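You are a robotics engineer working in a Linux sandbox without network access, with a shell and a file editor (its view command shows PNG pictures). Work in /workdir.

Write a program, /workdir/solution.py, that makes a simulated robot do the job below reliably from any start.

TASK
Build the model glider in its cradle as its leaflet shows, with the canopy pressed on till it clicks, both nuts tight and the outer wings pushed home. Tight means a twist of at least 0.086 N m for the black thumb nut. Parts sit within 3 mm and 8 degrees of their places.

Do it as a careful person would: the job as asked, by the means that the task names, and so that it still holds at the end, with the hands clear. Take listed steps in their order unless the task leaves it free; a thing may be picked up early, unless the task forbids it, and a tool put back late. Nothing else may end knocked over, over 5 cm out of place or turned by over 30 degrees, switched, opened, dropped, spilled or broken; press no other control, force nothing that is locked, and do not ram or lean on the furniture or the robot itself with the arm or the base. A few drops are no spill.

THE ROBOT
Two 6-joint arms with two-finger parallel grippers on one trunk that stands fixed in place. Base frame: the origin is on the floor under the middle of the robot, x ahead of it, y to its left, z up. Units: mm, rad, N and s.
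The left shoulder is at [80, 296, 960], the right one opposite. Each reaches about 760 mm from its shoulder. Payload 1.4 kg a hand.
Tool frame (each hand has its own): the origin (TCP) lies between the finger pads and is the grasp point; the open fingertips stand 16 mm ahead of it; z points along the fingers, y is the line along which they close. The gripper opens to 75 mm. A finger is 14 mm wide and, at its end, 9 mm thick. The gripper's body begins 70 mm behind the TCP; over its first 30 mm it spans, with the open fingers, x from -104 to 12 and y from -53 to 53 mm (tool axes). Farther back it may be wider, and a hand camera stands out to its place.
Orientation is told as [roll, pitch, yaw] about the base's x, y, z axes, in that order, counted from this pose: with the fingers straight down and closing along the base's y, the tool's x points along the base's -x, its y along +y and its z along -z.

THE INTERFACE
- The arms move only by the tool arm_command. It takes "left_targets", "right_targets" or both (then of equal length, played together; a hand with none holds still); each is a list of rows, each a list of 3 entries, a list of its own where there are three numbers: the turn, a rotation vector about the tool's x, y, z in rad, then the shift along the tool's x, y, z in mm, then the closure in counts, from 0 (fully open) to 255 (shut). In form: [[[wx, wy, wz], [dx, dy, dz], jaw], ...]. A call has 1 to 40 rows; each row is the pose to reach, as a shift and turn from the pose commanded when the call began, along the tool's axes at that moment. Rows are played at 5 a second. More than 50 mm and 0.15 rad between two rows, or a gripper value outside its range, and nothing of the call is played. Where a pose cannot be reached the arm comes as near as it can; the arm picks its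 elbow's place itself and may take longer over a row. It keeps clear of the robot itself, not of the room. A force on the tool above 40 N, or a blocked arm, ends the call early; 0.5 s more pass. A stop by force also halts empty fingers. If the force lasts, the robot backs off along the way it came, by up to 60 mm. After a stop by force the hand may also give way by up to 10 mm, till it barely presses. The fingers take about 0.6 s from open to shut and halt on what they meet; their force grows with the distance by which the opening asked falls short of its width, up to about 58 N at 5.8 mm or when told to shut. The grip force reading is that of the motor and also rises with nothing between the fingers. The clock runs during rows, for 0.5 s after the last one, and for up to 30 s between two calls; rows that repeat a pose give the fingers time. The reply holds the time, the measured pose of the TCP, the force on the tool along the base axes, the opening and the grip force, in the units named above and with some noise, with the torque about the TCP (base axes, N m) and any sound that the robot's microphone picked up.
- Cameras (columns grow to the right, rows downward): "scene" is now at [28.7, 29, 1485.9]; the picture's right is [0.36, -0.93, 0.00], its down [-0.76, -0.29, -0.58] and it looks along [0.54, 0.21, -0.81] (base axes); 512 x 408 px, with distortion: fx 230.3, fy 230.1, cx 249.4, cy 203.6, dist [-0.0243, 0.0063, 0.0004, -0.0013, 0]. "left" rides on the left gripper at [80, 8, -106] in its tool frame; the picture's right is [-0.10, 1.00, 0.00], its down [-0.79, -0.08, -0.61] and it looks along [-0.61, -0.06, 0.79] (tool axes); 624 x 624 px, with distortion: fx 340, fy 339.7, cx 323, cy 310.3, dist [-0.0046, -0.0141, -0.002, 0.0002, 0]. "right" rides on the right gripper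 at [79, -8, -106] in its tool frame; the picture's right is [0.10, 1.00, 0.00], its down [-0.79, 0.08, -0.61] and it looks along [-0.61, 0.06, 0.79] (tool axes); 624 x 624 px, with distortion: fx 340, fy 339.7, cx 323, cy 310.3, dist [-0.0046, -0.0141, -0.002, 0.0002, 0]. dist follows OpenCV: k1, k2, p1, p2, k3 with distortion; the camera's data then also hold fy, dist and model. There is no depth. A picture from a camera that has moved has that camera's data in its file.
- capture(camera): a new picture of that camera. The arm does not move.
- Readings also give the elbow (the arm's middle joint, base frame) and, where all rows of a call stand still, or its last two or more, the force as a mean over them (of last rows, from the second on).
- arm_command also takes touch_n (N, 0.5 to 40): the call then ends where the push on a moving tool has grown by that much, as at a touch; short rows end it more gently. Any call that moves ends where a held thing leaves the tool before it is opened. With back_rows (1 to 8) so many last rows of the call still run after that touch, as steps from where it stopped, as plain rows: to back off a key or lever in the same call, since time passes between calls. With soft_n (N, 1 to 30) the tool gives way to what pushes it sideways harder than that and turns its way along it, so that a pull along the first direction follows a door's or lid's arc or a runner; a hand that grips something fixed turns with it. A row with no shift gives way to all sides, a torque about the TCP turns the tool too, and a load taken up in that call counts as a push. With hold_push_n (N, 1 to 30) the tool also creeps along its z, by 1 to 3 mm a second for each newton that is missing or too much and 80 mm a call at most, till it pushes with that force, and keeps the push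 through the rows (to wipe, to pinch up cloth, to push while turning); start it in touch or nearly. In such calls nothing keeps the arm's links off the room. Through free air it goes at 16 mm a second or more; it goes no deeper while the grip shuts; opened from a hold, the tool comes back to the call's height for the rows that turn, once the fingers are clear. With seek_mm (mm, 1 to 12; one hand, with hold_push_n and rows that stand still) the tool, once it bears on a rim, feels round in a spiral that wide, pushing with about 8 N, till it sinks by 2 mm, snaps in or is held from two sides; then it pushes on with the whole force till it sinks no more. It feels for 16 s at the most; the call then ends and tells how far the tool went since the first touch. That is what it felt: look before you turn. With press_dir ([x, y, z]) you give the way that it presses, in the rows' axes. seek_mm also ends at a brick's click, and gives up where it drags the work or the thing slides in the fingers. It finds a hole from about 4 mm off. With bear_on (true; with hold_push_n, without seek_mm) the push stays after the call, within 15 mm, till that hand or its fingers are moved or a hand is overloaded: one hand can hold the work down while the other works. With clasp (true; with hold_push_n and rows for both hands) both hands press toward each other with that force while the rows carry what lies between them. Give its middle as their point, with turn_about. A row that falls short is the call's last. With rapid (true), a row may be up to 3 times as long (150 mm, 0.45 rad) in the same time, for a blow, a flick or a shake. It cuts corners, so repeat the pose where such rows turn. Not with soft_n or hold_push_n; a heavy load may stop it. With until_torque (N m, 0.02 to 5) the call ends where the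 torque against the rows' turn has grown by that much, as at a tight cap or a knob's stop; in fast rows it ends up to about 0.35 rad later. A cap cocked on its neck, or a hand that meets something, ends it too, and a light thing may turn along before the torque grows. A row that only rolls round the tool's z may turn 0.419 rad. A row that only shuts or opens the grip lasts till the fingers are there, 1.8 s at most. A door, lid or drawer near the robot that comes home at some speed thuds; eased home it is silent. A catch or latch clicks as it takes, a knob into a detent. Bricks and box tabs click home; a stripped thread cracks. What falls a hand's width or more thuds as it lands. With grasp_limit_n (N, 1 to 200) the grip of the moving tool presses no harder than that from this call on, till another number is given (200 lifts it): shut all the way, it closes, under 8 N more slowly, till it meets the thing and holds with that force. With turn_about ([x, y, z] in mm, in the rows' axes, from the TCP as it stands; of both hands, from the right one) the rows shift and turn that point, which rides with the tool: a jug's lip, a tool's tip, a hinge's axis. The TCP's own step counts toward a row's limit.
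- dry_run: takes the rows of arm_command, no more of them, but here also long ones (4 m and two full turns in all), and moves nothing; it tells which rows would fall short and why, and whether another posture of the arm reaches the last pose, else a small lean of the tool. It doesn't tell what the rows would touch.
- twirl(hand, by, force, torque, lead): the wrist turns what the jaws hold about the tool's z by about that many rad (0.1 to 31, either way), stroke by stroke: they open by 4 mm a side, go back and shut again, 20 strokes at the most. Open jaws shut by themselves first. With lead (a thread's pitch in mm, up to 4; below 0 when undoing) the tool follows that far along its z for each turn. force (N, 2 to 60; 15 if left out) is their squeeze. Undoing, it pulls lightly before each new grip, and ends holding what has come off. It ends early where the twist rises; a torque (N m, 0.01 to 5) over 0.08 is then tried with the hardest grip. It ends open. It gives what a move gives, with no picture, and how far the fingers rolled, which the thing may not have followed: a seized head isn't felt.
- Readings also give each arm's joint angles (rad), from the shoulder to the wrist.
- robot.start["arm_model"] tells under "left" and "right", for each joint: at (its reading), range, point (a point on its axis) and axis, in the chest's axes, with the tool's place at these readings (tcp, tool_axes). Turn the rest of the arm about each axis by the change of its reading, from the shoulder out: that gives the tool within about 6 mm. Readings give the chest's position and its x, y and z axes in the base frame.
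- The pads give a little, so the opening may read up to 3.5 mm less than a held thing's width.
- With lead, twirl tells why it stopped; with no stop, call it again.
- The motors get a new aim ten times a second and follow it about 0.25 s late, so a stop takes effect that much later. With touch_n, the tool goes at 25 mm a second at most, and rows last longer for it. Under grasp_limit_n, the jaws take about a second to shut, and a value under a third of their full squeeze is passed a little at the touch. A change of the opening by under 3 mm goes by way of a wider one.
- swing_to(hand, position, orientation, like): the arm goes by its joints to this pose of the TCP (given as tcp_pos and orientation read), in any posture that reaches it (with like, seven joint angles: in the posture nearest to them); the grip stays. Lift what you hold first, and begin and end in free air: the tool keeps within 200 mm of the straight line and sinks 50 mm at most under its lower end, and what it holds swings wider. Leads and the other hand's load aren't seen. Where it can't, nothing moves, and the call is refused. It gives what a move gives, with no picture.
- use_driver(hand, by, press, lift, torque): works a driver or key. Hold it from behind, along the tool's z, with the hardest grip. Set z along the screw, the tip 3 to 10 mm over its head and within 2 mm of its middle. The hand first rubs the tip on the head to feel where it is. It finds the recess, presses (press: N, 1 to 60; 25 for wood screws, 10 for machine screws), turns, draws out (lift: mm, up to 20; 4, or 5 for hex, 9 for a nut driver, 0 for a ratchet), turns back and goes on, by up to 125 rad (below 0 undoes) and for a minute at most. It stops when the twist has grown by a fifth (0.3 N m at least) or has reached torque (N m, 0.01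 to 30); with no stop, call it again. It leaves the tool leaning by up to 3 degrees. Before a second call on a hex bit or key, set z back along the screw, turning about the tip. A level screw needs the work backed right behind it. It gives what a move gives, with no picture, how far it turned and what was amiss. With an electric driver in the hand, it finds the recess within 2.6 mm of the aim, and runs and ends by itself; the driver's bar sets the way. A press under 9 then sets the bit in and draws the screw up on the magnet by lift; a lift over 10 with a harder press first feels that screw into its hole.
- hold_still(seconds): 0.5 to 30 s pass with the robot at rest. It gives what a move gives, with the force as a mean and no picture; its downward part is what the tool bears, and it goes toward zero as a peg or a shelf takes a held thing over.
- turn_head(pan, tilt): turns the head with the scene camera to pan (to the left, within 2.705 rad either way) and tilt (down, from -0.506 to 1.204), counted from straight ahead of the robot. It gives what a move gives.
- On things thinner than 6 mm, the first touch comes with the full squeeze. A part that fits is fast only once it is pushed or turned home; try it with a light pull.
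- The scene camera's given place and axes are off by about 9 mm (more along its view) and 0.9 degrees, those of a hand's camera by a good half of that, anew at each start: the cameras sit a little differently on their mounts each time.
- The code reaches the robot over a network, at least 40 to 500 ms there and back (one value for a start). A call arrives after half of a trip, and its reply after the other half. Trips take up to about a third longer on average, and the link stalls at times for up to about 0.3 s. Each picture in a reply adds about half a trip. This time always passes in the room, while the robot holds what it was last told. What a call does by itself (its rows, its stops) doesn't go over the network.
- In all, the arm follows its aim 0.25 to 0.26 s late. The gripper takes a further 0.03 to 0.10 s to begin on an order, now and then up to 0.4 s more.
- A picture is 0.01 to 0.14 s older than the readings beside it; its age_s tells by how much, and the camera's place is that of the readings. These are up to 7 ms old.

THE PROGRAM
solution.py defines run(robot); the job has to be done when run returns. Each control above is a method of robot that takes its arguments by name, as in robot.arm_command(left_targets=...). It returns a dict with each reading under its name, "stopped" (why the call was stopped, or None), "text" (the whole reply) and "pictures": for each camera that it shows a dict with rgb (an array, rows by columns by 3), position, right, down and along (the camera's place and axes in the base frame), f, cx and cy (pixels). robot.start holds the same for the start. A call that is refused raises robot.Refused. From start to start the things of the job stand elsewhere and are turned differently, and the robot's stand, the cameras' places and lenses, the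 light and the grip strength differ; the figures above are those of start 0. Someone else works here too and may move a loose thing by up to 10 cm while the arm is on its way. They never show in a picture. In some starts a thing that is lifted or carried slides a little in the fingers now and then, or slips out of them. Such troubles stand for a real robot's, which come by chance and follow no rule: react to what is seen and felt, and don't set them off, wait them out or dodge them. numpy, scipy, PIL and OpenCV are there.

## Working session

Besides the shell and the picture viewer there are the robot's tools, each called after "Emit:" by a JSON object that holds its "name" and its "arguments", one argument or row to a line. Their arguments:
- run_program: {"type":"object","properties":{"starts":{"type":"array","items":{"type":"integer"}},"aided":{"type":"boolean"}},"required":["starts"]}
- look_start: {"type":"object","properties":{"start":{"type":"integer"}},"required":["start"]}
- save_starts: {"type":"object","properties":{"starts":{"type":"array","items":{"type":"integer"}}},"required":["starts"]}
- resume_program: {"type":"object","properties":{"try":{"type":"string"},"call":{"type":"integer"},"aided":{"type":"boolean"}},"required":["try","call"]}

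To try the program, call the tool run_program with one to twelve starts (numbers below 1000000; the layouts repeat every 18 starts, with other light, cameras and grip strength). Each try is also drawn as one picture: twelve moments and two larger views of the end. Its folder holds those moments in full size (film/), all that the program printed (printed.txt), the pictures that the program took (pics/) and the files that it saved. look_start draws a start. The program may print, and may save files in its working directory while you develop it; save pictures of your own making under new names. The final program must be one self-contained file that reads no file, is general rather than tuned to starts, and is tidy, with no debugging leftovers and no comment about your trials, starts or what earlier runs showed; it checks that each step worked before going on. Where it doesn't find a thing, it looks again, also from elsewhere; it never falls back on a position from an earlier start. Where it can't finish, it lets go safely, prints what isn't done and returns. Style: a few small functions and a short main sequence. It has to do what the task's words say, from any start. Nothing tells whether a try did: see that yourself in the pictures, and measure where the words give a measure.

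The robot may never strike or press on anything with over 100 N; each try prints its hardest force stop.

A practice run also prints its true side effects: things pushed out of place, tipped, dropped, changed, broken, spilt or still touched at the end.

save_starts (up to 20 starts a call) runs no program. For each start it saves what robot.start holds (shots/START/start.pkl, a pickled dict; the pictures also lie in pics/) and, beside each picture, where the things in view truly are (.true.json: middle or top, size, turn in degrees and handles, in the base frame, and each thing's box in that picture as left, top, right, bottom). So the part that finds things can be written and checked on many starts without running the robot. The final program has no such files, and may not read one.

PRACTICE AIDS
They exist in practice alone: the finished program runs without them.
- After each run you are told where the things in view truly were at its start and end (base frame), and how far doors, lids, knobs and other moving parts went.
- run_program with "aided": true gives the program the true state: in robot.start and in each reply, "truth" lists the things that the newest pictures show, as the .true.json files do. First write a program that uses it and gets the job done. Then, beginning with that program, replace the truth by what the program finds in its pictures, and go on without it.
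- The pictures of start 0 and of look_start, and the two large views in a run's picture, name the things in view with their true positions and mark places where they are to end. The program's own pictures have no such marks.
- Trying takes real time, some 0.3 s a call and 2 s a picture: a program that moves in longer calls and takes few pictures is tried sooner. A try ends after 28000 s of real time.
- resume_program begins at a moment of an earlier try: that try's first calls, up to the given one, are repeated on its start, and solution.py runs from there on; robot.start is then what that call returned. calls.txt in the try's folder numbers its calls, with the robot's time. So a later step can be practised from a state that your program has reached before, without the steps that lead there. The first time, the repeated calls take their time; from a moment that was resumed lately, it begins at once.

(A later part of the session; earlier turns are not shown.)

```bash
cd /workdir; cat src/40_arm.py; cat dev/x7.py; cat dev/harness.py; cat /tmp/s1.py
```

```text
# ---------------------------------------------------------------- arms

DOWN = np.diag([-1.0, 1, -1])
LINKS, ELBOW_BEND, WRIST_TO_TCP = np.array([264, np.hypot(245, 60), 74]), np.arctan2(60, 245), np.array([44, 0, 166.35])
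LOWEST, HIGHEST = np.array([-2.5, -1.5, 0.4, -1.536, -1.536, -2.059]), np.array([2.5, 2.059, 3.05, 1.536, 1.536, 2.059])
# What the readings miss: the shoulder's shift, the joints' offsets, their flex and play under load, and the tool's seat.
ERROR_SPREAD = np.r_[20, 20, 5, 0.05, 0.012, 0.012, 0.03, 0.03, 0.03, 0.002, 0.002, 0.005, 0.005, [0.002] * 4, spread(0.7, 0.4)]
FRICTION = np.array([3, 8, 6, 6, 4, 3]) / 1000  # by this much each moving joint trails its command
STIFFNESS = np.array([80, 80, 80, 10, 10, 10]) * 1000  # N mm per rad
USUAL_ERRORS = np.r_[np.zeros(9), 0.001, 0.001, 0.005, 0.002, [0.002] * 4, np.zeros(6)]


class Trouble(Exception):
    """A step has not gone as it should."""


class OutOfReach(Trouble):
    """A move would take a joint past its limit, or has no clear way."""


class Blocked(Trouble):
    """A hand has met something before its goal."""


def link_ends(joints):
    """Radius and height of the elbow, of the forearm's end and of the wrist, from the shoulder."""
    slopes = np.cumsum(joints[1:4]) - (0, ELBOW_BEND, 0)
    return 20 + np.cumsum(LINKS * np.sin(slopes)), np.cumsum(LINKS * np.cos(slopes))


def forward(joints):
    radius, height = link_ends(joints)
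    turn = rz(joints[0]) @ ry(joints[1:4].sum() - np.pi) @ rx(joints[4]) @ rz(joints[5]) @ DOWN
    return pose(rz(joints[0]) @ (radius[2], 0, height[2]) + turn @ WRIST_TO_TCP, turn)


def inverse(tool):
    """The joints for a pose of the tool, or for an array of poses. Out of reach, the elbow comes out beyond its limit."""
    turn = tool[..., :3, :3] @ DOWN
    x, y, z = np.moveaxis(tool[..., :3, 3] - tool[..., :3, :3] @ WRIST_TO_TCP, -1, 0)
    azimuth = np.arctan2(y, x)
    cos, sin = np.cos(azimuth)[..., None], np.sin(azimuth)[..., None]
    outward, sideways = cos * turn[..., 0, :] + sin * turn[..., 1, :], cos * turn[..., 1, :] - sin * turn[..., 0, :]
    slope = np.pi + np.arctan2(outward[..., 2], turn[..., 2, 2])
    radius, height = np.hypot(x, y) - 20 - LINKS[2] * np.sin(slope), z - LINKS[2] * np.cos(slope)
    stretch = (radius ** 2 + height ** 2 - LINKS[0] ** 2 - LINKS[1] ** 2) / (2 * LINKS[0] * LINKS[1])
    bend = np.arccos(stretch.clip(-1, 1))
    shoulder = np.arctan2(radius, height) - np.arctan2(LINKS[1] * np.sin(bend), LINKS[0] + LINKS[1] * np.cos(bend))
    elbow, lean, roll = bend + ELBOW_BEND, -np.arcsin(sideways[..., 2].clip(-1, 1)), np.arctan2(sideways[..., 0], sideways[..., 1])
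    return np.stack([azimuth, shoulder, elbow, slope - shoulder - elbow, lean, roll], -1)


def leeway(joints):
    return np.minimum(joints - LOWEST, HIGHEST - joints).min(-1)


def deflection(joints, errors):
    """How far the links stand from the joints' readings."""
    (elbow, forearm, wrist), slope = link_ends(joints)[0], joints[1:4].sum()
    hand = wrist + 66 * np.sin(slope) * np.cos(joints[4])
    load = 0.01 * np.array([1.2 * elbow + forearm + 1.2 * hand, forearm + 1.2 * hand - 2.2 * elbow,
                            1.2 * (hand - forearm), 55 * np.sin(joints[4]) * np.cos(slope)])
    return errors[3:9] + np.r_[0, errors[9:13] * load + errors[13:17] * np.tanh(load / 0.05), 0]


def separation(one, other, lever=100):
    """The distance between two poses in mm, a turn counted at the end of a lever."""
    return norm(to_step(inv(one) @ other) * (1, 1, 1, lever, lever, lever))


def steps_between(start, end, stride):
    """Evenly spaced joints from start to end, near enough to each other for rows. A nearly straight elbow must move slowly."""
    steps = (to_step(inv(forward(a)) @ forward(b)) for a, b in pairwise(np.linspace(start, end, 5)))
    sweep = 4 * max(max(norm(step[:3]), 333 * norm(step[3:])) for step in steps)
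    stretch = abs(end[2] - start[2]) * np.interp(min(start[2], end[2]), (0.6, 1.3), (1300, 0))
    return list(np.linspace(start, end, int(max(sweep, stretch) / stride) + 2)[1:])


class Arm(Thing):
    """An arm with its hand and camera. Its pose is that of the fingers, corrected for what the readings miss."""

    def __init__(self, robot, name, side):
        super().__init__(name, hand_shape())
        self.robot, self.side, self.shoulder = robot, side, pose((60, 300 * side, 960))
        self.errors, self.sightings, self.jaw, self.load, self.clicked = USUAL_ERRORS.copy(), [], 0, None, False
        self.fingers = {side: Thing('finger', finger_shape(side), parent=self) for side in (1, -1)}
        self.take(robot.start)
        self.aim, self.picture = self.joints, None
        self.mount = self.rated_mount = inv(self.shoulder @ forward(self.joints)) @ camera_pose(robot.start['pictures'][name])

    @property
    def lag(self):
        """How far the joints trail their command, less what a nearly straight elbow makes of a small distance."""
        lag = self.aim - self.joints
        return lag - (lag[2] - np.clip(lag[2], -0.006, 0.006)) * np.array([0, -0.5, 1, -0.5, 0, 0])

    @property
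    def holds(self):
        return self.width > max(75 * (1 - self.jaw / 255) + 1.2 * (self.jaw < 255), 0.45)

    def tool(self, joints, errors=None):
        errors = self.errors if errors is None else errors
        return pose(errors[:3]) @ self.shoulder @ forward(joints + deflection(joints, errors)) @ from_step(errors[17:])

    def solve_roughly(self, tools):
        return inverse(inv(pose(self.errors[:3]) @ self.shoulder) @ tools @ from_step(-self.errors[17:])) - self.errors[3:9]

    def solve(self, tool):
        """The joints' readings at which the fingers truly have this pose."""
        rough = self.solve_roughly(tool)
        return rough + self.errors[3:9] - deflection(rough, self.errors)

    def take(self, reply):
        turn = Rotation.from_euler('xyz', reply[self.name + '_orientation']).as_matrix() @ DOWN
        self.read(pose(reply[self.name + '_tcp_pos'], turn))
        self.width = reply[self.name + '_width']
        for sound in re.findall('snap|click|pop', ' '.join(re.findall('heard:.*', reply['text']))):
            self.clicked = sound != 'pop'
        self.force, self.torque = np.array(reply[self.name + '_wrist_force']), np.array(reply[self.name + '_ft_torque'])  #dev
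        for side, finger in self.fingers.items():
            finger.place = pose((0, side * self.width / 2, 0))
        return reply

    def order(self, control, **arguments):
        try:
            return self.take(control(**arguments))
        except self.robot.Refused as refusal:
            raise Trouble(f'the {self.name} arm refused a move: {refusal}') from refusal

    def read(self, reading):
        self.joints = inverse(inv(self.shoulder) @ reading)
        self.place = self.tool(self.joints)

    def look(self):
        shot = self.robot.capture(camera=self.name)['pictures'][self.name]
        self.read(camera_pose(shot) @ inv(self.rated_mount))
        picture = Picture(shot, self.pose @ self.mount)
        picture.shot, picture.joints = shot, self.joints
        picture.cover([self, *self.fingers.values()])
        self.picture = picture
        return picture

    def find_fingers(self, shots):
        """Finds how the camera sits on the hand, from pictures of the open fingers."""
        pictures, finds = [Picture(shot, self.mount) for shot in shots], []
        for guess in [(0, 0, 0), *product((8, -8), repeat=3), *13 * np.eye(3), *-13 * np.eye(3)]:
            one = Thing('finger', self.fingers[1].shape, pose(guess) @ self.fingers[1].place)
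            other = Thing('finger', self.fingers[-1].shape, inv(self.fingers[1].place) @ self.fingers[-1].place, one)
            for shift in (4, 1):
                support = fit(pictures, one, spread(shift, 0.4), [one, other], self.mount)
            finds.append((support, self.fingers[1].place @ inv(one.pose) @ self.mount))
        say('FINGERS', self.name, fmt(sorted(find[0] for find in finds)[::-3], 2), loud=True)  #dev
        self.mount = max(finds, key=lambda find: find[0])[1]

    def calibrate(self, landmark):
        """Finds the errors that best explain where the camera has seen a fixed landmark."""
        def misses(scaled):
            errors = USUAL_ERRORS + scaled * ERROR_SPREAD
            seen = [to_step(inv(landmark) @ self.tool(joints, errors) @ self.mount @ sighting) for joints, sighting in self.sightings]
            return np.r_[(np.array(seen) / spread(0.5, 0.15)).ravel(), scaled]
        scaled = least_squares(misses, (self.errors - USUAL_ERRORS) / ERROR_SPREAD, max_nfev=8).x
        self.errors = USUAL_ERRORS + scaled * ERROR_SPREAD
        self.place = self.tool(self.joints)

    def play(self, path, stride=40, **options):
        """Commands the joints through the path, and keeps track of where the command ends. False if a twist ended it."""
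        if leeway(np.array(path)).min() < min(leeway(self.aim), 0):
            raise OutOfReach(f'the {self.name} arm cannot reach that far')
        path = [joints for start, end in pairwise([self.aim, *path]) for joints in steps_between(start, end, stride)]
        for first in range(0, len(path), 40):
            part, origin = path[first:first + 40], inv(forward(self.aim))
            rows = [[step[3:].tolist(), step[:3].tolist(), self.jaw] for step in (to_step(origin @ forward(joints)) for joints in part)]
            reply = self.order(self.robot.arm_command, **{self.name + '_targets': rows}, rapid=stride > 45, **options)
            short = 'as far as the arm can' in reply['text']
            self.aim = self.joints if short or reply['stopped'] else part[-1]
            if short:
                self.renew_aim()
            if 'torque grew' in (reply['stopped'] or ''):
                return False
            if 'left the tool' in (reply['stopped'] or ''):
                self.lose_load()
            if short or reply['stopped']:
                raise Trouble(f'the {self.name} arm was stopped: {reply["stopped"] or "out of reach"}')
        return True

    def lose_load(self):
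        if self.load:
            self.load.forget()
        self.load = None

    def follow(self, corners):
        """Moves through these joints' readings, in free air."""
        lag = FRICTION * np.tanh(np.diff([self.joints, *corners], axis=0) / 0.015)
        self.play(np.clip(np.array(corners) + lag, LOWEST + 0.005, HIGHEST - 0.005))
        if abs(self.lag).max() > 0.06:
            say('DIVERGED', fmt((self.aim - self.joints) * 1000, 0), loud=True)  #dev
            self.renew_aim()

    def line_to(self, goal, stride=15):
        """Moves the fingers straight to the goal."""
        step = to_step(inv(self.pose) @ goal)
        shares = np.linspace(0, 1, int(separation(self.pose, goal, 330) / stride) + 2)[1:]
        path = np.array([self.solve(self.pose @ from_step(share * step)) for share in shares])
        kept = np.exp(-abs(path - self.joints) / 0.015)
        self.play(path + kept * self.lag + (1 - kept) * FRICTION * np.sign(path - self.joints))

    def poise(self, goal, way, within, tries=5):
        """Comes up to the goal along the way. Each move ends a little off by chance, so it is made anew till the readings agree."""
        end = self.solve(goal)
        back = self.solve(pose(-7 * way) @ goal) - end
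        aim = end - FRICTION * np.tanh(back / 0.005)
        for _ in range(tries):
            self.play([aim + back, aim + back / 2, aim], 15)
            miss = (self.pose - goal)[:3, 3]
            note('poise', self, goal)  #dev
            if miss @ way < -7:
                raise Blocked(f'something is in the way of the {self.name} hand')
            if norm(np.cross(miss, way)) < within and abs(miss @ way) < 2 * within:
                break
            aim += (end - self.joints) * min(0.7, 0.02 / abs(end - self.joints).max())

    def glide(self, tools, stride=40, force=(0, 0, 0), **options):
        """Takes the fingers through these poses, bearing with the force on what is there. False if a twist ended it."""
        levers = np.array([(forward(self.joints + 1e-4 * step) - forward(self.joints))[:3, 3] for step in np.eye(6)]) / 1e-4
        path = [self.solve(tool) + levers @ force / STIFFNESS for tool in tools]
        path = [joints for joints in path[:-1] if leeway(joints) > 0.01] + path[-1:]
        return self.play(path + FRICTION * np.tanh(np.diff([self.joints, *path], axis=0) / 0.001), stride, **options)

    def stir(self, centre, axes, force=(0, 0, 0)):
        """Goes twice round an ellipse with these half-axes, and back to its centre."""
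        count = np.arange(1, 22)
        shifts = np.minimum(1, np.minimum(count, 21 - count) / 3)[:, None] * np.c_[np.cos(0.6 * count), np.sin(0.6 * count)] @ axes
        self.glide([pose(shift) @ centre for shift in shifts], force=force)

    def open_to(self, width):
        self.jaw = int(np.clip(round(255 * (1 - width / 75)), 0, 255))
        self.play([self.aim])

    def renew_aim(self):
        """Sets the command outright, which rows only ever change by steps."""
        self.aim = self.joints + np.clip(self.lag, -0.015, 0.015)
        tool = self.shoulder @ forward(self.aim)
        turn = Rotation.from_matrix(tool[:3, :3] @ DOWN).as_euler('xyz')
        self.order(self.robot.swing_to, hand=self.name, position=tool[:3, 3].tolist(), orientation=turn.tolist())
import os
def claim():
    for k in range(12):
        try: os.close(os.open('/workdir/dev/slots/%d' % k, os.O_CREAT | os.O_EXCL)); return k
        except FileExistsError: pass
        except OSError: break
    return int(time.time() * 1000) % 12
DROPS = [('pod*', 'battery'), ('pod*', 'weight'), ('pod*', 'canopy'), ('pod*', 'wing nut'), ('pod*', 'tail nut'), ('pod*', 'green wing'), ('pod', 'red wing'),
         ('tailplane',), ('wing centre',), ('weight', 'red wing'), ('canopy', 'green wing'), ('pod*', 'tailplane')]
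def experiment(bench):
    global put_in, put_on
    todo = list(DROPS[claim()]); say('SKIP forced', todo, loud=True)
    real_in, real_on = put_in, put_on
    def put_in(bench, arm, socket):
        part = arm.load
        if part.name in todo and socket.body is part.body:
            todo.remove(part.name); say('SKIP DROPPING', part.name, loud=True)
            with suppress(OutOfReach):
                bench.travel(arm, arm.solve(pose(25 * unit((part.goal - part.pose)[:3, 3] * (1, 1, 0)) + (0, 0, 45)) @ arm.pose @ pose(turn=rx(0.15))))
            arm.jaw = 0; arm.play([arm.aim + (0.03, -0.01, 0, 0, 0, 0)]); arm.lose_load()
            raise Trouble('forced drop')
        real_in(bench, arm, socket)
    def put_on(bench, part):
        if part.name + '*' in todo:
            todo.remove('pod*'); say('SKIP TIPPING', loud=True)
            plan, where, seen = find_way(bench, part), part.pose, part.last_seen
            take(bench, part, plan.arm, plan.grip); arm = plan.arm
            with suppress(OutOfReach):
                arm.line_to(pose((0, 0, -20)) @ arm.pose @ pose(turn=rx(0.4 * arm.side)))
            arm.open_to(60); arm.load = None; part.put(where, None); part.grasped = None; take_off(bench, arm)
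        real_on(bench, part)
    get_ready(bench); failed = []
    for part in bench.parts.values():
        if part.body.name in failed or part.clamps in failed: continue
        try:
            persist(assemble, bench, part, 7); snapshot(bench, part.name)
        except Trouble as trouble:
            say('STOPPED', part.name, trouble, loud=True); failed.append(part.name); withdraw(bench)
    withdraw(bench)
# ---- development harness (appended by dev/build.py)
import pickle, traceback, time, base64
LOG, TEXT, PICS, CALLS = [], [], [], [0]; cv2.setNumThreads(1)
def fmt(v, n=1): return '[' + ' '.join('%.*f' % (n, x) for x in v) + ']'
def say(*a, loud=False):
    s = '%d ' % CALLS[0] + ' '.join(map(str, a)); TEXT.append(s)
    if loud: TEXT[-1] += ' !!'
    if 'END' in s or 'Traceback' in s: print(s)
def note(tag, arm, goal=None):
    s = ''
    if goal is not None:
        s = 'err %s rot %s' % (fmt(arm.pose[:3, 3] - goal[:3, 3]), fmt(np.degrees(Rotation.from_matrix(arm.pose[:3, :3] @ goal[:3, :3].T).as_rotvec())))
    say(tag, arm.name[0], 'z%.1f' % arm.pose[2, 3], s, 'lag', fmt((forward(arm.aim) - forward(arm.joints))[:3, 3]), 'F', fmt(arm.force, 0), 'T', fmt(arm.torque, 2), 'dj', fmt((arm.aim - arm.joints) * 1000, 0), 'w%.1f' % arm.width)
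def show(bench, thing, pictures, before, support):
    p = pictures[-1]; now = thing.pose; c = thing.shape.middle
    say('FIT', thing.name, 'q%.2f' % support, 'at', fmt(now[:3, 3]), fmt(np.degrees(Rotation.from_matrix(now[:3, :3]).as_rotvec())), 'moved', fmt(apply(now, c) - apply(before, c)), fmt(np.degrees(Rotation.from_matrix(now[:3, :3] @ before[:3, :3].T).as_rotvec())))
    scene = [t for t in bench.things if t.name != thing.name] + [thing]
    uv = [trace(p, t, scene)[1] for t in scene if t.rides_on(thing)]
    PICS.append(dict(call=p.shot['call'], at=CALLS[0], name=thing.name, uv=np.vstack(uv).astype('f4'), q=support, camera=p.camera, pose=now, before=before, joints=getattr(p, 'joints', None), free=np.packbits(p.free), scene={t.name: t.pose for t in scene}))
class Recorder:
    def __init__(s, robot): s.r, s.start, s.Refused = robot, robot.start, robot.Refused
    def __getattr__(s, name):
        def call(**kw):
            rep = getattr(s.r, name)(**kw); CALLS[0] += 1
            for p in rep.get('pictures', {}).values(): p['call'] = CALLS[0]
            LOG.append(dict(n=CALLS[0], name=name, kw=kw, rep={k: v for k, v in rep.items() if k not in ('pictures', 'arm_model')}, pics={c: {k: v for k, v in p.items() if k != 'rgb'} for c, p in rep.get('pictures', {}).items()}))
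            odd = [l for l in rep['text'].split('\n') if not re.match(r'time|left_|right_|chest|head pan|taken|(left|right) joints allow|truth', l)]
            if odd or rep.get('stopped'): say('  >>', name, rep.get('stopped'), '|', ' '.join(odd)[:400])
            return rep
        return call
def snapshot(bench, tag):
    things = {t.name: (t.place, t.parent.name if t.parent else None) for t in bench.things}
    arms = {a.name: {k: v for k, v in vars(a).items() if isinstance(v, (np.ndarray, int, float)) or k == 'sightings'} for a in bench.arms}
    pickle.dump(dict(things=things, arms=arms, call=CALLS[0]), open('state_%s.pkl' % tag.replace(' ', '_'), 'wb')); say('STATE', tag, 't=%.0f cpu=%.0f' % (time.time() - T0, time.process_time())); flush()
def restore(robot, state):
    start = robot.start
    robot.start = dict(BLANK); bench = Bench(robot); robot.start = start
    every = {t.name: t for t in [bench.cradle, *bench.arms, *bench.parts.values(), *[p.holder for p in bench.parts.values() if p.holder]]}
    for a in bench.arms:
        vars(a).update(state['arms'][a.name])
        for side, finger in a.fingers.items(): finger.place = pose((0, side * a.width / 2, 0))
    for n, (place, parent) in state['things'].items():
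        every[n].place, every[n].parent = place, every.get(parent)
        if parent in ('left', 'right'): every[parent].load = every[n]
    bench.fixtures = fixtures(bench.cradle); CALLS[0] = state['call']
    return bench
BLANK = {h + k: v for h in ('left', 'right') for k, v in (('_orientation', [0, 0, 0]), ('_tcp_pos', [350, 0, 980]), ('_width', 75), ('_ft_torque', [0, 0, 0]), ('_wrist_force', [0, 0, 0]))}
BLANK['text'] = ''
BLANK['pictures'] = {h: dict(position=[0, 0, 0], right=[1, 0, 0], down=[0, 1, 0], along=[0, 0, 1]) for h in ('left', 'right')}
main = run
def run(robot):
    global T0
    T0 = time.time(); robot = Recorder(robot)
    for p in robot.start.get('pictures', {}).values(): p['call'] = 0
    try:
        experiment(restore(robot, pickle.loads(base64.b64decode(STATE))) if STATE else Bench(robot)) if experiment else main(robot)
    except Exception:
        say(traceback.format_exc()[-900:], loud=True)
    finally:
        say('END t=%.0f cpu=%.0f' % (time.time() - T0, time.process_time()), loud=True); flush(); pickle.dump(dict(log=LOG, fits=PICS, start={k: {c: {a: b for a, b in p.items() if a != 'rgb'} for c, p in v.items()} if k == 'pictures' else v for k, v in robot.start.items()}), open('log.pkl', 'wb'))
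def flush(): open('notes.txt', 'w').write('\n'.join(TEXT) + '\n')
import sys,glob,re; sys.path.insert(0,'/workdir/dev')
import p1,logs,numpy as np
L=p1.L
def top(pic,p,B):
    s=p.shape;up=(s.skin_normal[:,2]>0.5)&(s.distance(s.skin)>-0.2)&(s.skin_colour!='');X=L.apply(p.pose,s.skin[up]);sh=pic.shows(X,[t for t in B.things if t is not p])
    return pic.suits(s.skin_colour[up][sh],pic.project(X[sh])[:,None]).mean() if sh.any() else -1
R={}
for d in sorted(glob.glob('/workdir/runs/03[01]_*')):
    run=d.split('/')[-1];F=logs.fits(run)
    for l in open(d+'/notes.txt'):
        m=re.match(r'(\d+) SEATED\? ([a-z ]+) ([\d.]+)',l)
        if m:
            f=[f for f in F if f['at']==int(m[1]) and f['name']==m[2]][-1];B=logs.scene(L,f,p1.bench(0));p=B.parts[m[2]];pic=logs.picture(L,f)
            R.setdefault(m[2],[]).append((round(float(top(pic,p,B)),2),run[-3:],m[3]))
print([x[:2] for x in sorted(R['weight']) if x[1] not in ('148',)]); print(max(x[0] for x in R['weight'] if x[1]=='148')); print([x for x in sorted(R['wing nut']+R['tail nut']) if x[2]!='0.00'][:8])
```

```bash
cd /workdir; sed -n 1,225p src/30_vision.py | grep -n "def \|class " ; sed -n '/^def colour_scores/,/^def guesses/p' src/30_vision.py; sed -n '/def suits/,/^    def [a-z]*(/p' src/30_vision.py; sed -n '/^def pod_shape/,/^def [a-o,q-z]/p' src/20_models.py; cat dev/fallen.py; cat dev/refind.py
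```

```text
3:class Picture:
6:    def __init__(self, shot, camera):
18:    def eye(self):
21:    def cover(self, things):
29:    def project(self, points):
38:    def is_free(self, pixels):
42:    def shows(self, points, blockers=(), grow=0.4):
49:    def likeness(self, colour):
58:    def suits(self, colours, pixels):
66:def camera_pose(shot):
70:def tint_and_light(rgb):
74:def pick(image, pixels, kind=cv2.INTER_LINEAR):
78:def trace(picture, thing, scene):
95:def edge_profile(picture, pixels, normal, colours, reach):
108:def gather(pictures, things, scene, pivot, reach):
119:def coarse_step(shift, weight, likely, sigma, reach):
137:def nearest_edges(gradient, likely, reach):
146:def fit(pictures, thing, sigma, scene, pivot=None):
173:def colour_scores(picture, shape, poses):
189:def level_poses(places, rest):
196:def guesses(picture, shape, rest, blockers, count=3):
def colour_scores(picture, shape, poses):
    """For each pose, how well the faces' colours show within the outline and not just outside of it."""
    skin = np.flatnonzero((shape.skin_colour != '') & (shape.distance(shape.skin) > -0.2))[:110]
    edge = np.random.default_rng(0).choice(np.flatnonzero((shape.normal1 != shape.normal2).any(1) & (shape.colour != '')), 260)
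    turns, shifts = poses[:, :3, :3], poses[:, None, :3, 3]
    view = unit(np.einsum('nji,nj->ni', turns, picture.eye - poses[:, :3, 3]) - shape.middle)
    margin = 2 + 2 * norm(picture.eye - poses[0, :3, 3]) / picture.matrix[0, 0]
    facing = np.maximum(shape.skin_normal[skin] @ view.T, 0)
    on_rim = (shape.normal1[edge] @ view.T) * (shape.normal2[edge] @ view.T) < 0
    inside, outside = (picture.project(points @ turns.transpose(0, 2, 1) + shifts).transpose(1, 0, 2)
                       for points in (shape.skin[skin], shape.points[edge] + margin * unit(shape.outward[edge])))
    within = np.where(picture.is_free(inside), picture.suits(shape.skin_colour[skin], inside), 0.3)
    beyond = np.where(picture.is_free(outside), picture.suits(shape.colour[edge], outside), 0.3)
    return (within * facing).sum(0) / (facing.sum(0) + 1e-6) * (1 - (beyond * on_rim).sum(0) / (on_rim.sum(0) + 1e-6))


def level_poses(places, rest):
    """The resting pose, turned about the vertical and shifted, for rows of (x, y, heading)."""
    poses = np.tile(np.eye(4), (len(places), 1, 1))
    poses[:, :3, :3], poses[:, :2, 3] = Rotation.from_euler('z', places[:, 2:]).as_matrix(), places[:, :2]
    return poses @ rest


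def guesses(picture, shape, rest, blockers, count=3):
    def suits(self, colours, pixels):
        """The likeness at rows of pixels, each row for its own colour."""
        result = np.zeros(pixels.shape[:2], 'f4')
        for colour in set(colours):
            result[colours == colour] = pick(self.likeness(colour), pixels[colours == colour])
        return result


def camera_pose(shot):
    return pose(shot['position'], Rotation.from_matrix(np.c_[shot['right'], shot['down'], shot['along']]).as_matrix())


def tint_and_light(rgb):
    return (rgb + 12) / (rgb + 12).sum(-1, keepdims=True), np.log(rgb.max(-1) + 10)


def pick(image, pixels, kind=cv2.INTER_LINEAR):
    return cv2.remap(image, pixels.astype('f4'), None, kind, borderMode=cv2.BORDER_REPLICATE)


def trace(picture, thing, scene):
    """The thing's edge samples that the picture should show: points, pixels, outward normals in the picture,
    their shift per mm of the point's shift, lengths in pixels, colours, and which lie on the silhouette."""
    shape, where = thing.shape, thing.pose
    index, rim = shape.outline(apply(inv(where), picture.eye))
    points = apply(where, shape.points[index])
    shown = picture.shows(points, [other for other in scene if other is not thing])
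    index, rim, points = index[shown], rim[shown], points[shown]
    pixels = picture.project(points)
    slope = np.stack([(picture.project(points + 0.01 * axis) - pixels) / 0.01 for axis in np.eye(3)], 2)
    along, outward = (np.einsum('nij,nj->ni', slope, v[index] @ where[:3, :3].T) for v in (shape.along, shape.outward))
    normal = unit(along[:, ::-1] * (1, -1))
    normal *= np.where((normal * outward).sum(1) < 0, -1, 1)[:, None]
    length = norm(along, axis=1) * shape.length[index]
    return points, pixels, normal, np.einsum('ni,nij->nj', normal, slope), length, shape.colour[index], rim, index


def edge_profile(picture, pixels, normal, colours, reach):
    """Along each normal, in half pixels out to the reach: the picture's gradient, and from 0 to 1 how much it looks like that edge."""
    offsets = np.arange(-reach - 0.5, reach + 0.6, 0.5)
    line = pixels[:, None] + offsets[:, None] * normal[:, None]
    across = (normal[:, ::-1] * (1, -1))[:, None]
    rgb = sum(pick(picture.rgb, line + k * across, cv2.INTER_CUBIC) for k in (-1, 0, 1)) / 3
    gradient = norm(rgb[:, 2:] - rgb[:, :-2], axis=2)
    inside = picture.suits(colours, line[:, 1:-1] - 1.8 * normal[:, None])
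    peak = gradient >= maximum_filter1d(gradient, 5, axis=1)
    strength = np.maximum(gradient - 3, 0)
    return gradient, peak * strength / (strength + 8) * (0.3 + 0.7 * inside)


def gather(pictures, things, scene, pivot, reach):
    """For all shown edge samples: their outward shift in pixels per step of the pivot, their weights and their profiles."""
    rows = []
    for picture, thing in product(pictures, things):
        points, pixels, normal, slope, length, colours, rim, _ = trace(picture, thing, scene)
        if len(points):
            shift = np.c_[slope @ pivot[:3, :3], np.cross(points - pivot[:3, 3], slope) @ pivot[:3, :3], rim]
            rows.append((shift, np.minimum(length, 4), *edge_profile(picture, pixels, normal, colours, reach)))
    return [np.concatenate(column) for column in zip(*rows)]


def coarse_step(shift, weight, likely, sigma, reach):
    """The step that lays the most edge samples on likely edges, by an annealed random search."""
    random = np.random.default_rng(0)
    rows = random.choice(len(weight), 250, p=weight / weight.sum())
    shift, likely = shift[rows, :6], likely[rows]
    steps = random.normal(size=(3000, 6)) * sigma * random.uniform(0.3, 1.3, (3000, 1))
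    for blur in np.geomspace(max(reach / 8, 1.2), 0.8, 5):
        near = np.exp(-0.5 * (np.arange(-6, 6.1, 0.5) / blur) ** 2)
        padded = np.pad(likely, ((0, 0), (13, 13)))
        table = (sliding_window_view(padded, len(near), axis=1) * near).max(2)
        at = np.clip(np.rint(2 * (steps @ shift.T + reach) + 1).astype(int), 0, table.shape[1] - 1)
        score = 60 * table[np.arange(len(rows)), at].mean(1) - 0.5 * ((steps / sigma) ** 2).sum(1)
        best = steps[np.argsort(-score)[:60]]
        scatter = np.linalg.inv(6 * shift.T @ shift / len(rows) / blur ** 2 + np.diag(4 / sigma ** 2))
        steps = np.vstack([best, np.repeat(best, 16, 0) + random.normal(size=(960, 6)) @ np.linalg.cholesky(scatter).T])
    return best[0]


def nearest_edges(gradient, likely, reach):
    """For each profile, the offset of its likeliest edge near the middle, and how likely that is."""
    offsets = np.arange(-reach, reach + 0.1, 0.5)
    at = 1 + (likely * np.exp(-0.5 * (offsets / (0.55 * reach)) ** 2))[:, 1:-1].argmax(1)
    before, here, after = (gradient[np.arange(len(at)), at + k] for k in (-1, 0, 1))
    fraction = np.clip(0.25 * (before - after) / np.minimum(before + after - 2 * here, -1e-6), -0.25, 0.25)
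    return offsets[at] + fraction, likely[np.arange(len(at)), at]


def fit(pictures, thing, sigma, scene, pivot=None):
    """Moves the thing, with all that rides on it, until its edges lie on those in the pictures. Sigma tells how far off
    it may be, along and about the pivot's axes. Returns the share of its outline that the pictures bear out."""
    things = [other for other in scene if other.rides_on(thing)]
    pivot = pose(thing.middle, thing.pose[:3, :3]) if pivot is None else pivot
    grip, step = inv(pivot) @ thing.pose, np.zeros(7)
    prior = np.diag(np.r_[sigma, 0.25] ** -2.0)
    for stage, reach in enumerate((2, 0, 4, 3, 2.5, 2.5)):
        reach = reach or np.clip(np.ceil(2.5 * np.percentile(norm(shift[:, :6] * sigma, axis=1), 95)), 5, 40)
        rows = gather(pictures, things, scene, pivot @ from_step(step), reach)
        if not rows or rows[1].sum() < 25:
            return 0.0
        shift, weight, gradient, likely = rows
        if stage == 1:
            step[:6] = coarse_step(shift, weight, likely, sigma, reach)
        elif stage > 1:
            offset, sure = nearest_edges(gradient, likely, reach)
            offset, change = offset - shift[:, 6] * step[6], np.zeros(7)
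            for _ in range(4):
                miss = offset - shift @ change
                trust = weight * sure / (1 + (miss / (reach / 4)) ** 2) ** 2 / (1 + weight.sum() / 1200)
                change = np.linalg.solve(shift.T * trust @ shift + prior, shift.T @ (trust * offset) - prior @ step)
            step += change
        thing.put(pivot @ from_step(step) @ grip, thing.parent)
    return float(np.average(np.minimum(sure / 0.5, 1) * np.exp(-0.5 * (miss / 0.9) ** 2), weights=weight))


def colour_scores(picture, shape, poses):
    """For each pose, how well the faces' colours show within the outline and not just outside of it."""
    skin = np.flatnonzero((shape.skin_colour != '') & (shape.distance(shape.skin) > -0.2))[:110]
    edge = np.random.default_rng(0).choice(np.flatnonzero((shape.normal1 != shape.normal2).any(1) & (shape.colour != '')), 260)
    turns, shifts = poses[:, :3, :3], poses[:, None, :3, 3]
    view = unit(np.einsum('nji,nj->ni', turns, picture.eye - poses[:, :3, 3]) - shape.middle)
    margin = 2 + 2 * norm(picture.eye - poses[0, :3, 3]) / picture.matrix[0, 0]
    facing = np.maximum(shape.skin_normal[skin] @ view.T, 0)
    on_rim = (shape.normal1[edge] @ view.T) * (shape.normal2[edge] @ view.T) < 0
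    inside, outside = (picture.project(points @ turns.transpose(0, 2, 1) + shifts).transpose(1, 0, 2)
                       for points in (shape.skin[skin], shape.points[edge] + margin * unit(shape.outward[edge])))
    within = np.where(picture.is_free(inside), picture.suits(shape.skin_colour[skin], inside), 0.3)
    beyond = np.where(picture.is_free(outside), picture.suits(shape.colour[edge], outside), 0.3)
    return (within * facing).sum(0) / (facing.sum(0) + 1e-6) * (1 - (beyond * on_rim).sum(0) / (on_rim.sum(0) + 1e-6))


def level_poses(places, rest):
    """The resting pose, turned about the vertical and shifted, for rows of (x, y, heading)."""
    poses = np.tile(np.eye(4), (len(places), 1, 1))
    poses[:, :3, :3], poses[:, :2, 3] = Rotation.from_euler('z', places[:, 2:]).as_matrix(), places[:, :2]
    return poses @ rest


def guesses(picture, shape, rest, blockers, count=3):
    """The likeliest few poses of a shape that rests so somewhere on the table, judged by colours."""
    random, middle = np.random.default_rng(0), apply(rest, shape.middle)
    rest, pitch = pose(-middle * (1, 1, 0)) @ rest, np.clip(shape.radius / 5, 3, 12)
    upward = (shape.skin_normal @ rest[2, :3] > 0.5) & (shape.distance(shape.skin) > -0.2)
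    colour = max(COLOURS, key=list(shape.skin_colour[upward]).count)
    height = apply(rest, shape.skin[upward & (shape.skin_colour == colour)])[:, 2].mean()
    grid = np.array(list(product(np.arange(*WORKSPACE[0], pitch), np.arange(*WORKSPACE[1], pitch), [height])))
    grid = grid[picture.shows(grid)]
    size = int(np.clip(shape.radius * picture.matrix[0, 0] / (picture.eye[2] - TABLE) / 2, 1, 15))
    near_mat = cv2.dilate(picture.likeness('mat'), np.ones((4 * size + 9,) * 2))
    promise = cv2.blur(picture.likeness(colour), (size, size)) * np.maximum(near_mat, rest[2, 3] > TABLE + 50)
    promise = promise[tuple(picture.project(grid).round().astype(int).T[::-1])] * picture.shows(grid, blockers, 3.0)
    seeds = grid[np.argsort(-promise)[:min(500, (promise > 0.15).sum())], :2]
    if not len(seeds):
        return []
    places = np.c_[seeds[random.integers(len(seeds), size=3000)], random.uniform(-np.pi, np.pi, 3000)]
    scale = np.array([pitch, pitch, 0.25])
    for shrink in (1, 0.6, 0.35, 0.2, 0):
        scores = colour_scores(picture, shape, level_poses(places, rest))
        order = np.argsort(-scores)
        cells = np.floor(places[order] / (scale * (3, 3, 2) * max(shrink, 0.6)))
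        best = order[np.sort(np.unique(cells, axis=0, return_index=True)[1])][:60]
        places = np.repeat(places[best], 12, 0)
        places[np.arange(len(places)) % 12 > 0] += random.normal(size=(11 * len(best), 3)) * scale * shrink
    found = []
    for where, score in zip(level_poses(places[::12], rest), scores[best]):
        if score > 0.2 and all(norm(apply(where, shape.corners) - apply(other, shape.corners), axis=1).max() > shape.radius for other in found):
            found.append(where)
    return found[:count]
def pod_shape():
    axis, radius, rear, hub, prop, half, tab = ~48.75, ~9.15, ~12.06, ~19.08, ~22.10, ~4.46, ~8.59
    stations = ((3, 0.5, ~2.41), (~15.41, ~1.09, ~4.09), (~30.24, 0.8, ~2.17))
    blade = np.array([(prop + s * dx, y, s * dz) for y, dx, dz in stations for s in (1, -1)] + [(prop + 1, 13, 0), (prop - 1, 13, 0)])
    return Shape([('grey', lying(axis, (~-22.15, ~2.20), (~-17.07, ~7.13), (~-9.11, radius), (rear, radius))),
                  ('copper', lying(axis, (rear, 7.5), (hub, 7.5))), ('black', lying(axis, (hub, ~3.75), (~24.70, ~3.58), (~29.49, 0.5), count=10)),
                  ('black', blade + (0, 0, axis)), ('black', blade * (1, -1, -1) + (0, 0, axis)),
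                  ('slate', box(~-10.57, ~10.49, -half, half, 12, axis - 7)), ('slate', box(-tab, tab, -2.5, 2.5, 0, 12))])


def fin_shape():
"""fallen.py name N: plans for a part fallen near its place, in the bench as it stands when the part is due"""
import sys; sys.path.insert(0,'/workdir/dev')
import p1,numpy as np,time
L=p1.L;name=sys.argv[1];rng=np.random.default_rng(1);out=[]
def d(P,start):
    if not P: return 'NONE'
    a,b=start@P.grip.tool,P.goal@P.grip.tool
    return '%s%.1f[%.0f>%.0f%s]'%(P.arm.name[0],P.cost,np.degrees(np.arccos(-a[2,2])),np.degrees(np.arccos(-b[2,2])),'' if P.grip.sidelong else 'n')
for k in range(int(sys.argv[2])):
    B=p1.bench(k%18);p=B.parts[name];c=p.middle;t0=time.time()
    for q in B.parts.values():
        if q is p: break
        q.put(q.goal,q.body)
    for _ in range(200):
        turn=p.falls[1+rng.integers(min(2,len(p.falls)-1))] if len(sys.argv)<4 else p.falls[int(sys.argv[3])]
        big=name=='fuselage'
        p.rest=p.place=L.pose((*(c[:2]+rng.uniform(-1,1,2)*(30 if big else 80)),740+14*big),L.rz(rng.uniform(-.4,.4) if big else rng.uniform(-3.14,3.14)))@p.standing(turn)
        if L.gaps([(p.shape,p.place)],[o for o in B.obstacles(p) if not big or o is not p.holder],5)[1:].min()>3: break
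    P=L.best_plan(B.arms,p,p.lying,p.goal@p.seatings,p.entry,B.obstacles(p));s=d(P,p.lying)
    if not P or P.cost>L.AWKWARD:
        Q=L.plan_stopover(B,p,False);s+=' SO '+d(Q,p.lying)
        if Q: s+='z%.0f '%(Q.goal[2,3]-740)+d(L.best_plan(B.arms,p,Q.goal,p.goal@p.seatings,p.entry,B.obstacles(p)),Q.goal)
    out.append('%d(%d) %s %.0fs'%(k%18,p.middle[0],s,time.time()-t0))
print(name,' | '.join(out))
"""refind.py RUN state part truthname FROM TO [grasped]: looks for a fallen part in the logged pictures"""
import sys,glob,pickle,cv2,time; sys.path.insert(0,'/workdir/dev')
import p1,numpy as np
from geo import save
L=p1.L;run,tag,name,tn=sys.argv[1:5];a,b=map(int,sys.argv[5:7]);B=p1.state(run,tag);p=B.parts[name]
d='/workdir/runs/'+run.replace('_','_start');D=pickle.load(open(d+'/log.pkl','rb'))
P={int(f.split('/')[-1].split('_')[0]):f for f in glob.glob(d+'/pics/*.png')};S=[l for l in D['log'] if l['pics']]
if len(sys.argv)>7: p.grasped=np.eye(4)
p.forget();ims=[]
for l,f in zip(S,[P[k] for k in sorted(P) if k>0][-len(S):]):
    if not a<=l['n']<=b: continue
    (c,shot),=l['pics'].items();arm=B.arms[c=='right'];shot=dict(shot,rgb=cv2.imread(f)[...,::-1].copy())
    arm.read(L.camera_pose(shot)@L.inv(arm.rated_mount));pic=L.Picture(shot,arm.pose@arm.mount);pic.cover([arm,*arm.fingers.values()])
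    t=[t for t in l['rep'].get('truth') or [] if tn in t['name'] and 'holder' not in t['name']];t0=time.time()
    p.place=None;p.hints=[];w=B.spot(pic,p,0.4)
    if w or t: print(l['n'],c[0],'%.0fs w%.2f'%(time.time()-t0,w),(p.middle.round(),p.pose[2,:3].round(2),'d%.0f'%np.linalg.norm(p.middle-pic.eye)) if w else '','T',[np.round(x['centre']).astype(int).tolist() for x in t],flush=True)
    if w>0.6:
        u=pic.project(p.middle[None])[0];s=400/(2.6*p.shape.radius*340/np.linalg.norm(p.middle-pic.eye));M=np.array([[-s,0,200+s*u[0]],[0,-s,200+s*u[1]]])
        im=cv2.warpAffine(shot['rgb'],M,(400,400),flags=cv2.INTER_CUBIC)
        for q in L.trace(pic,p,B.things)[1]@M[:,:2].T+M[:,2]: cv2.circle(im,tuple(q.round().astype(int).tolist()),0,(255,0,255))
        cv2.putText(im,'%s %d %.2f'%(run,l['n'],w),(3,14),0,.5,(255,255,0));ims.append(im)
if ims: save(ims[:8],'/tmp/r_%s.png'%run,4)
```

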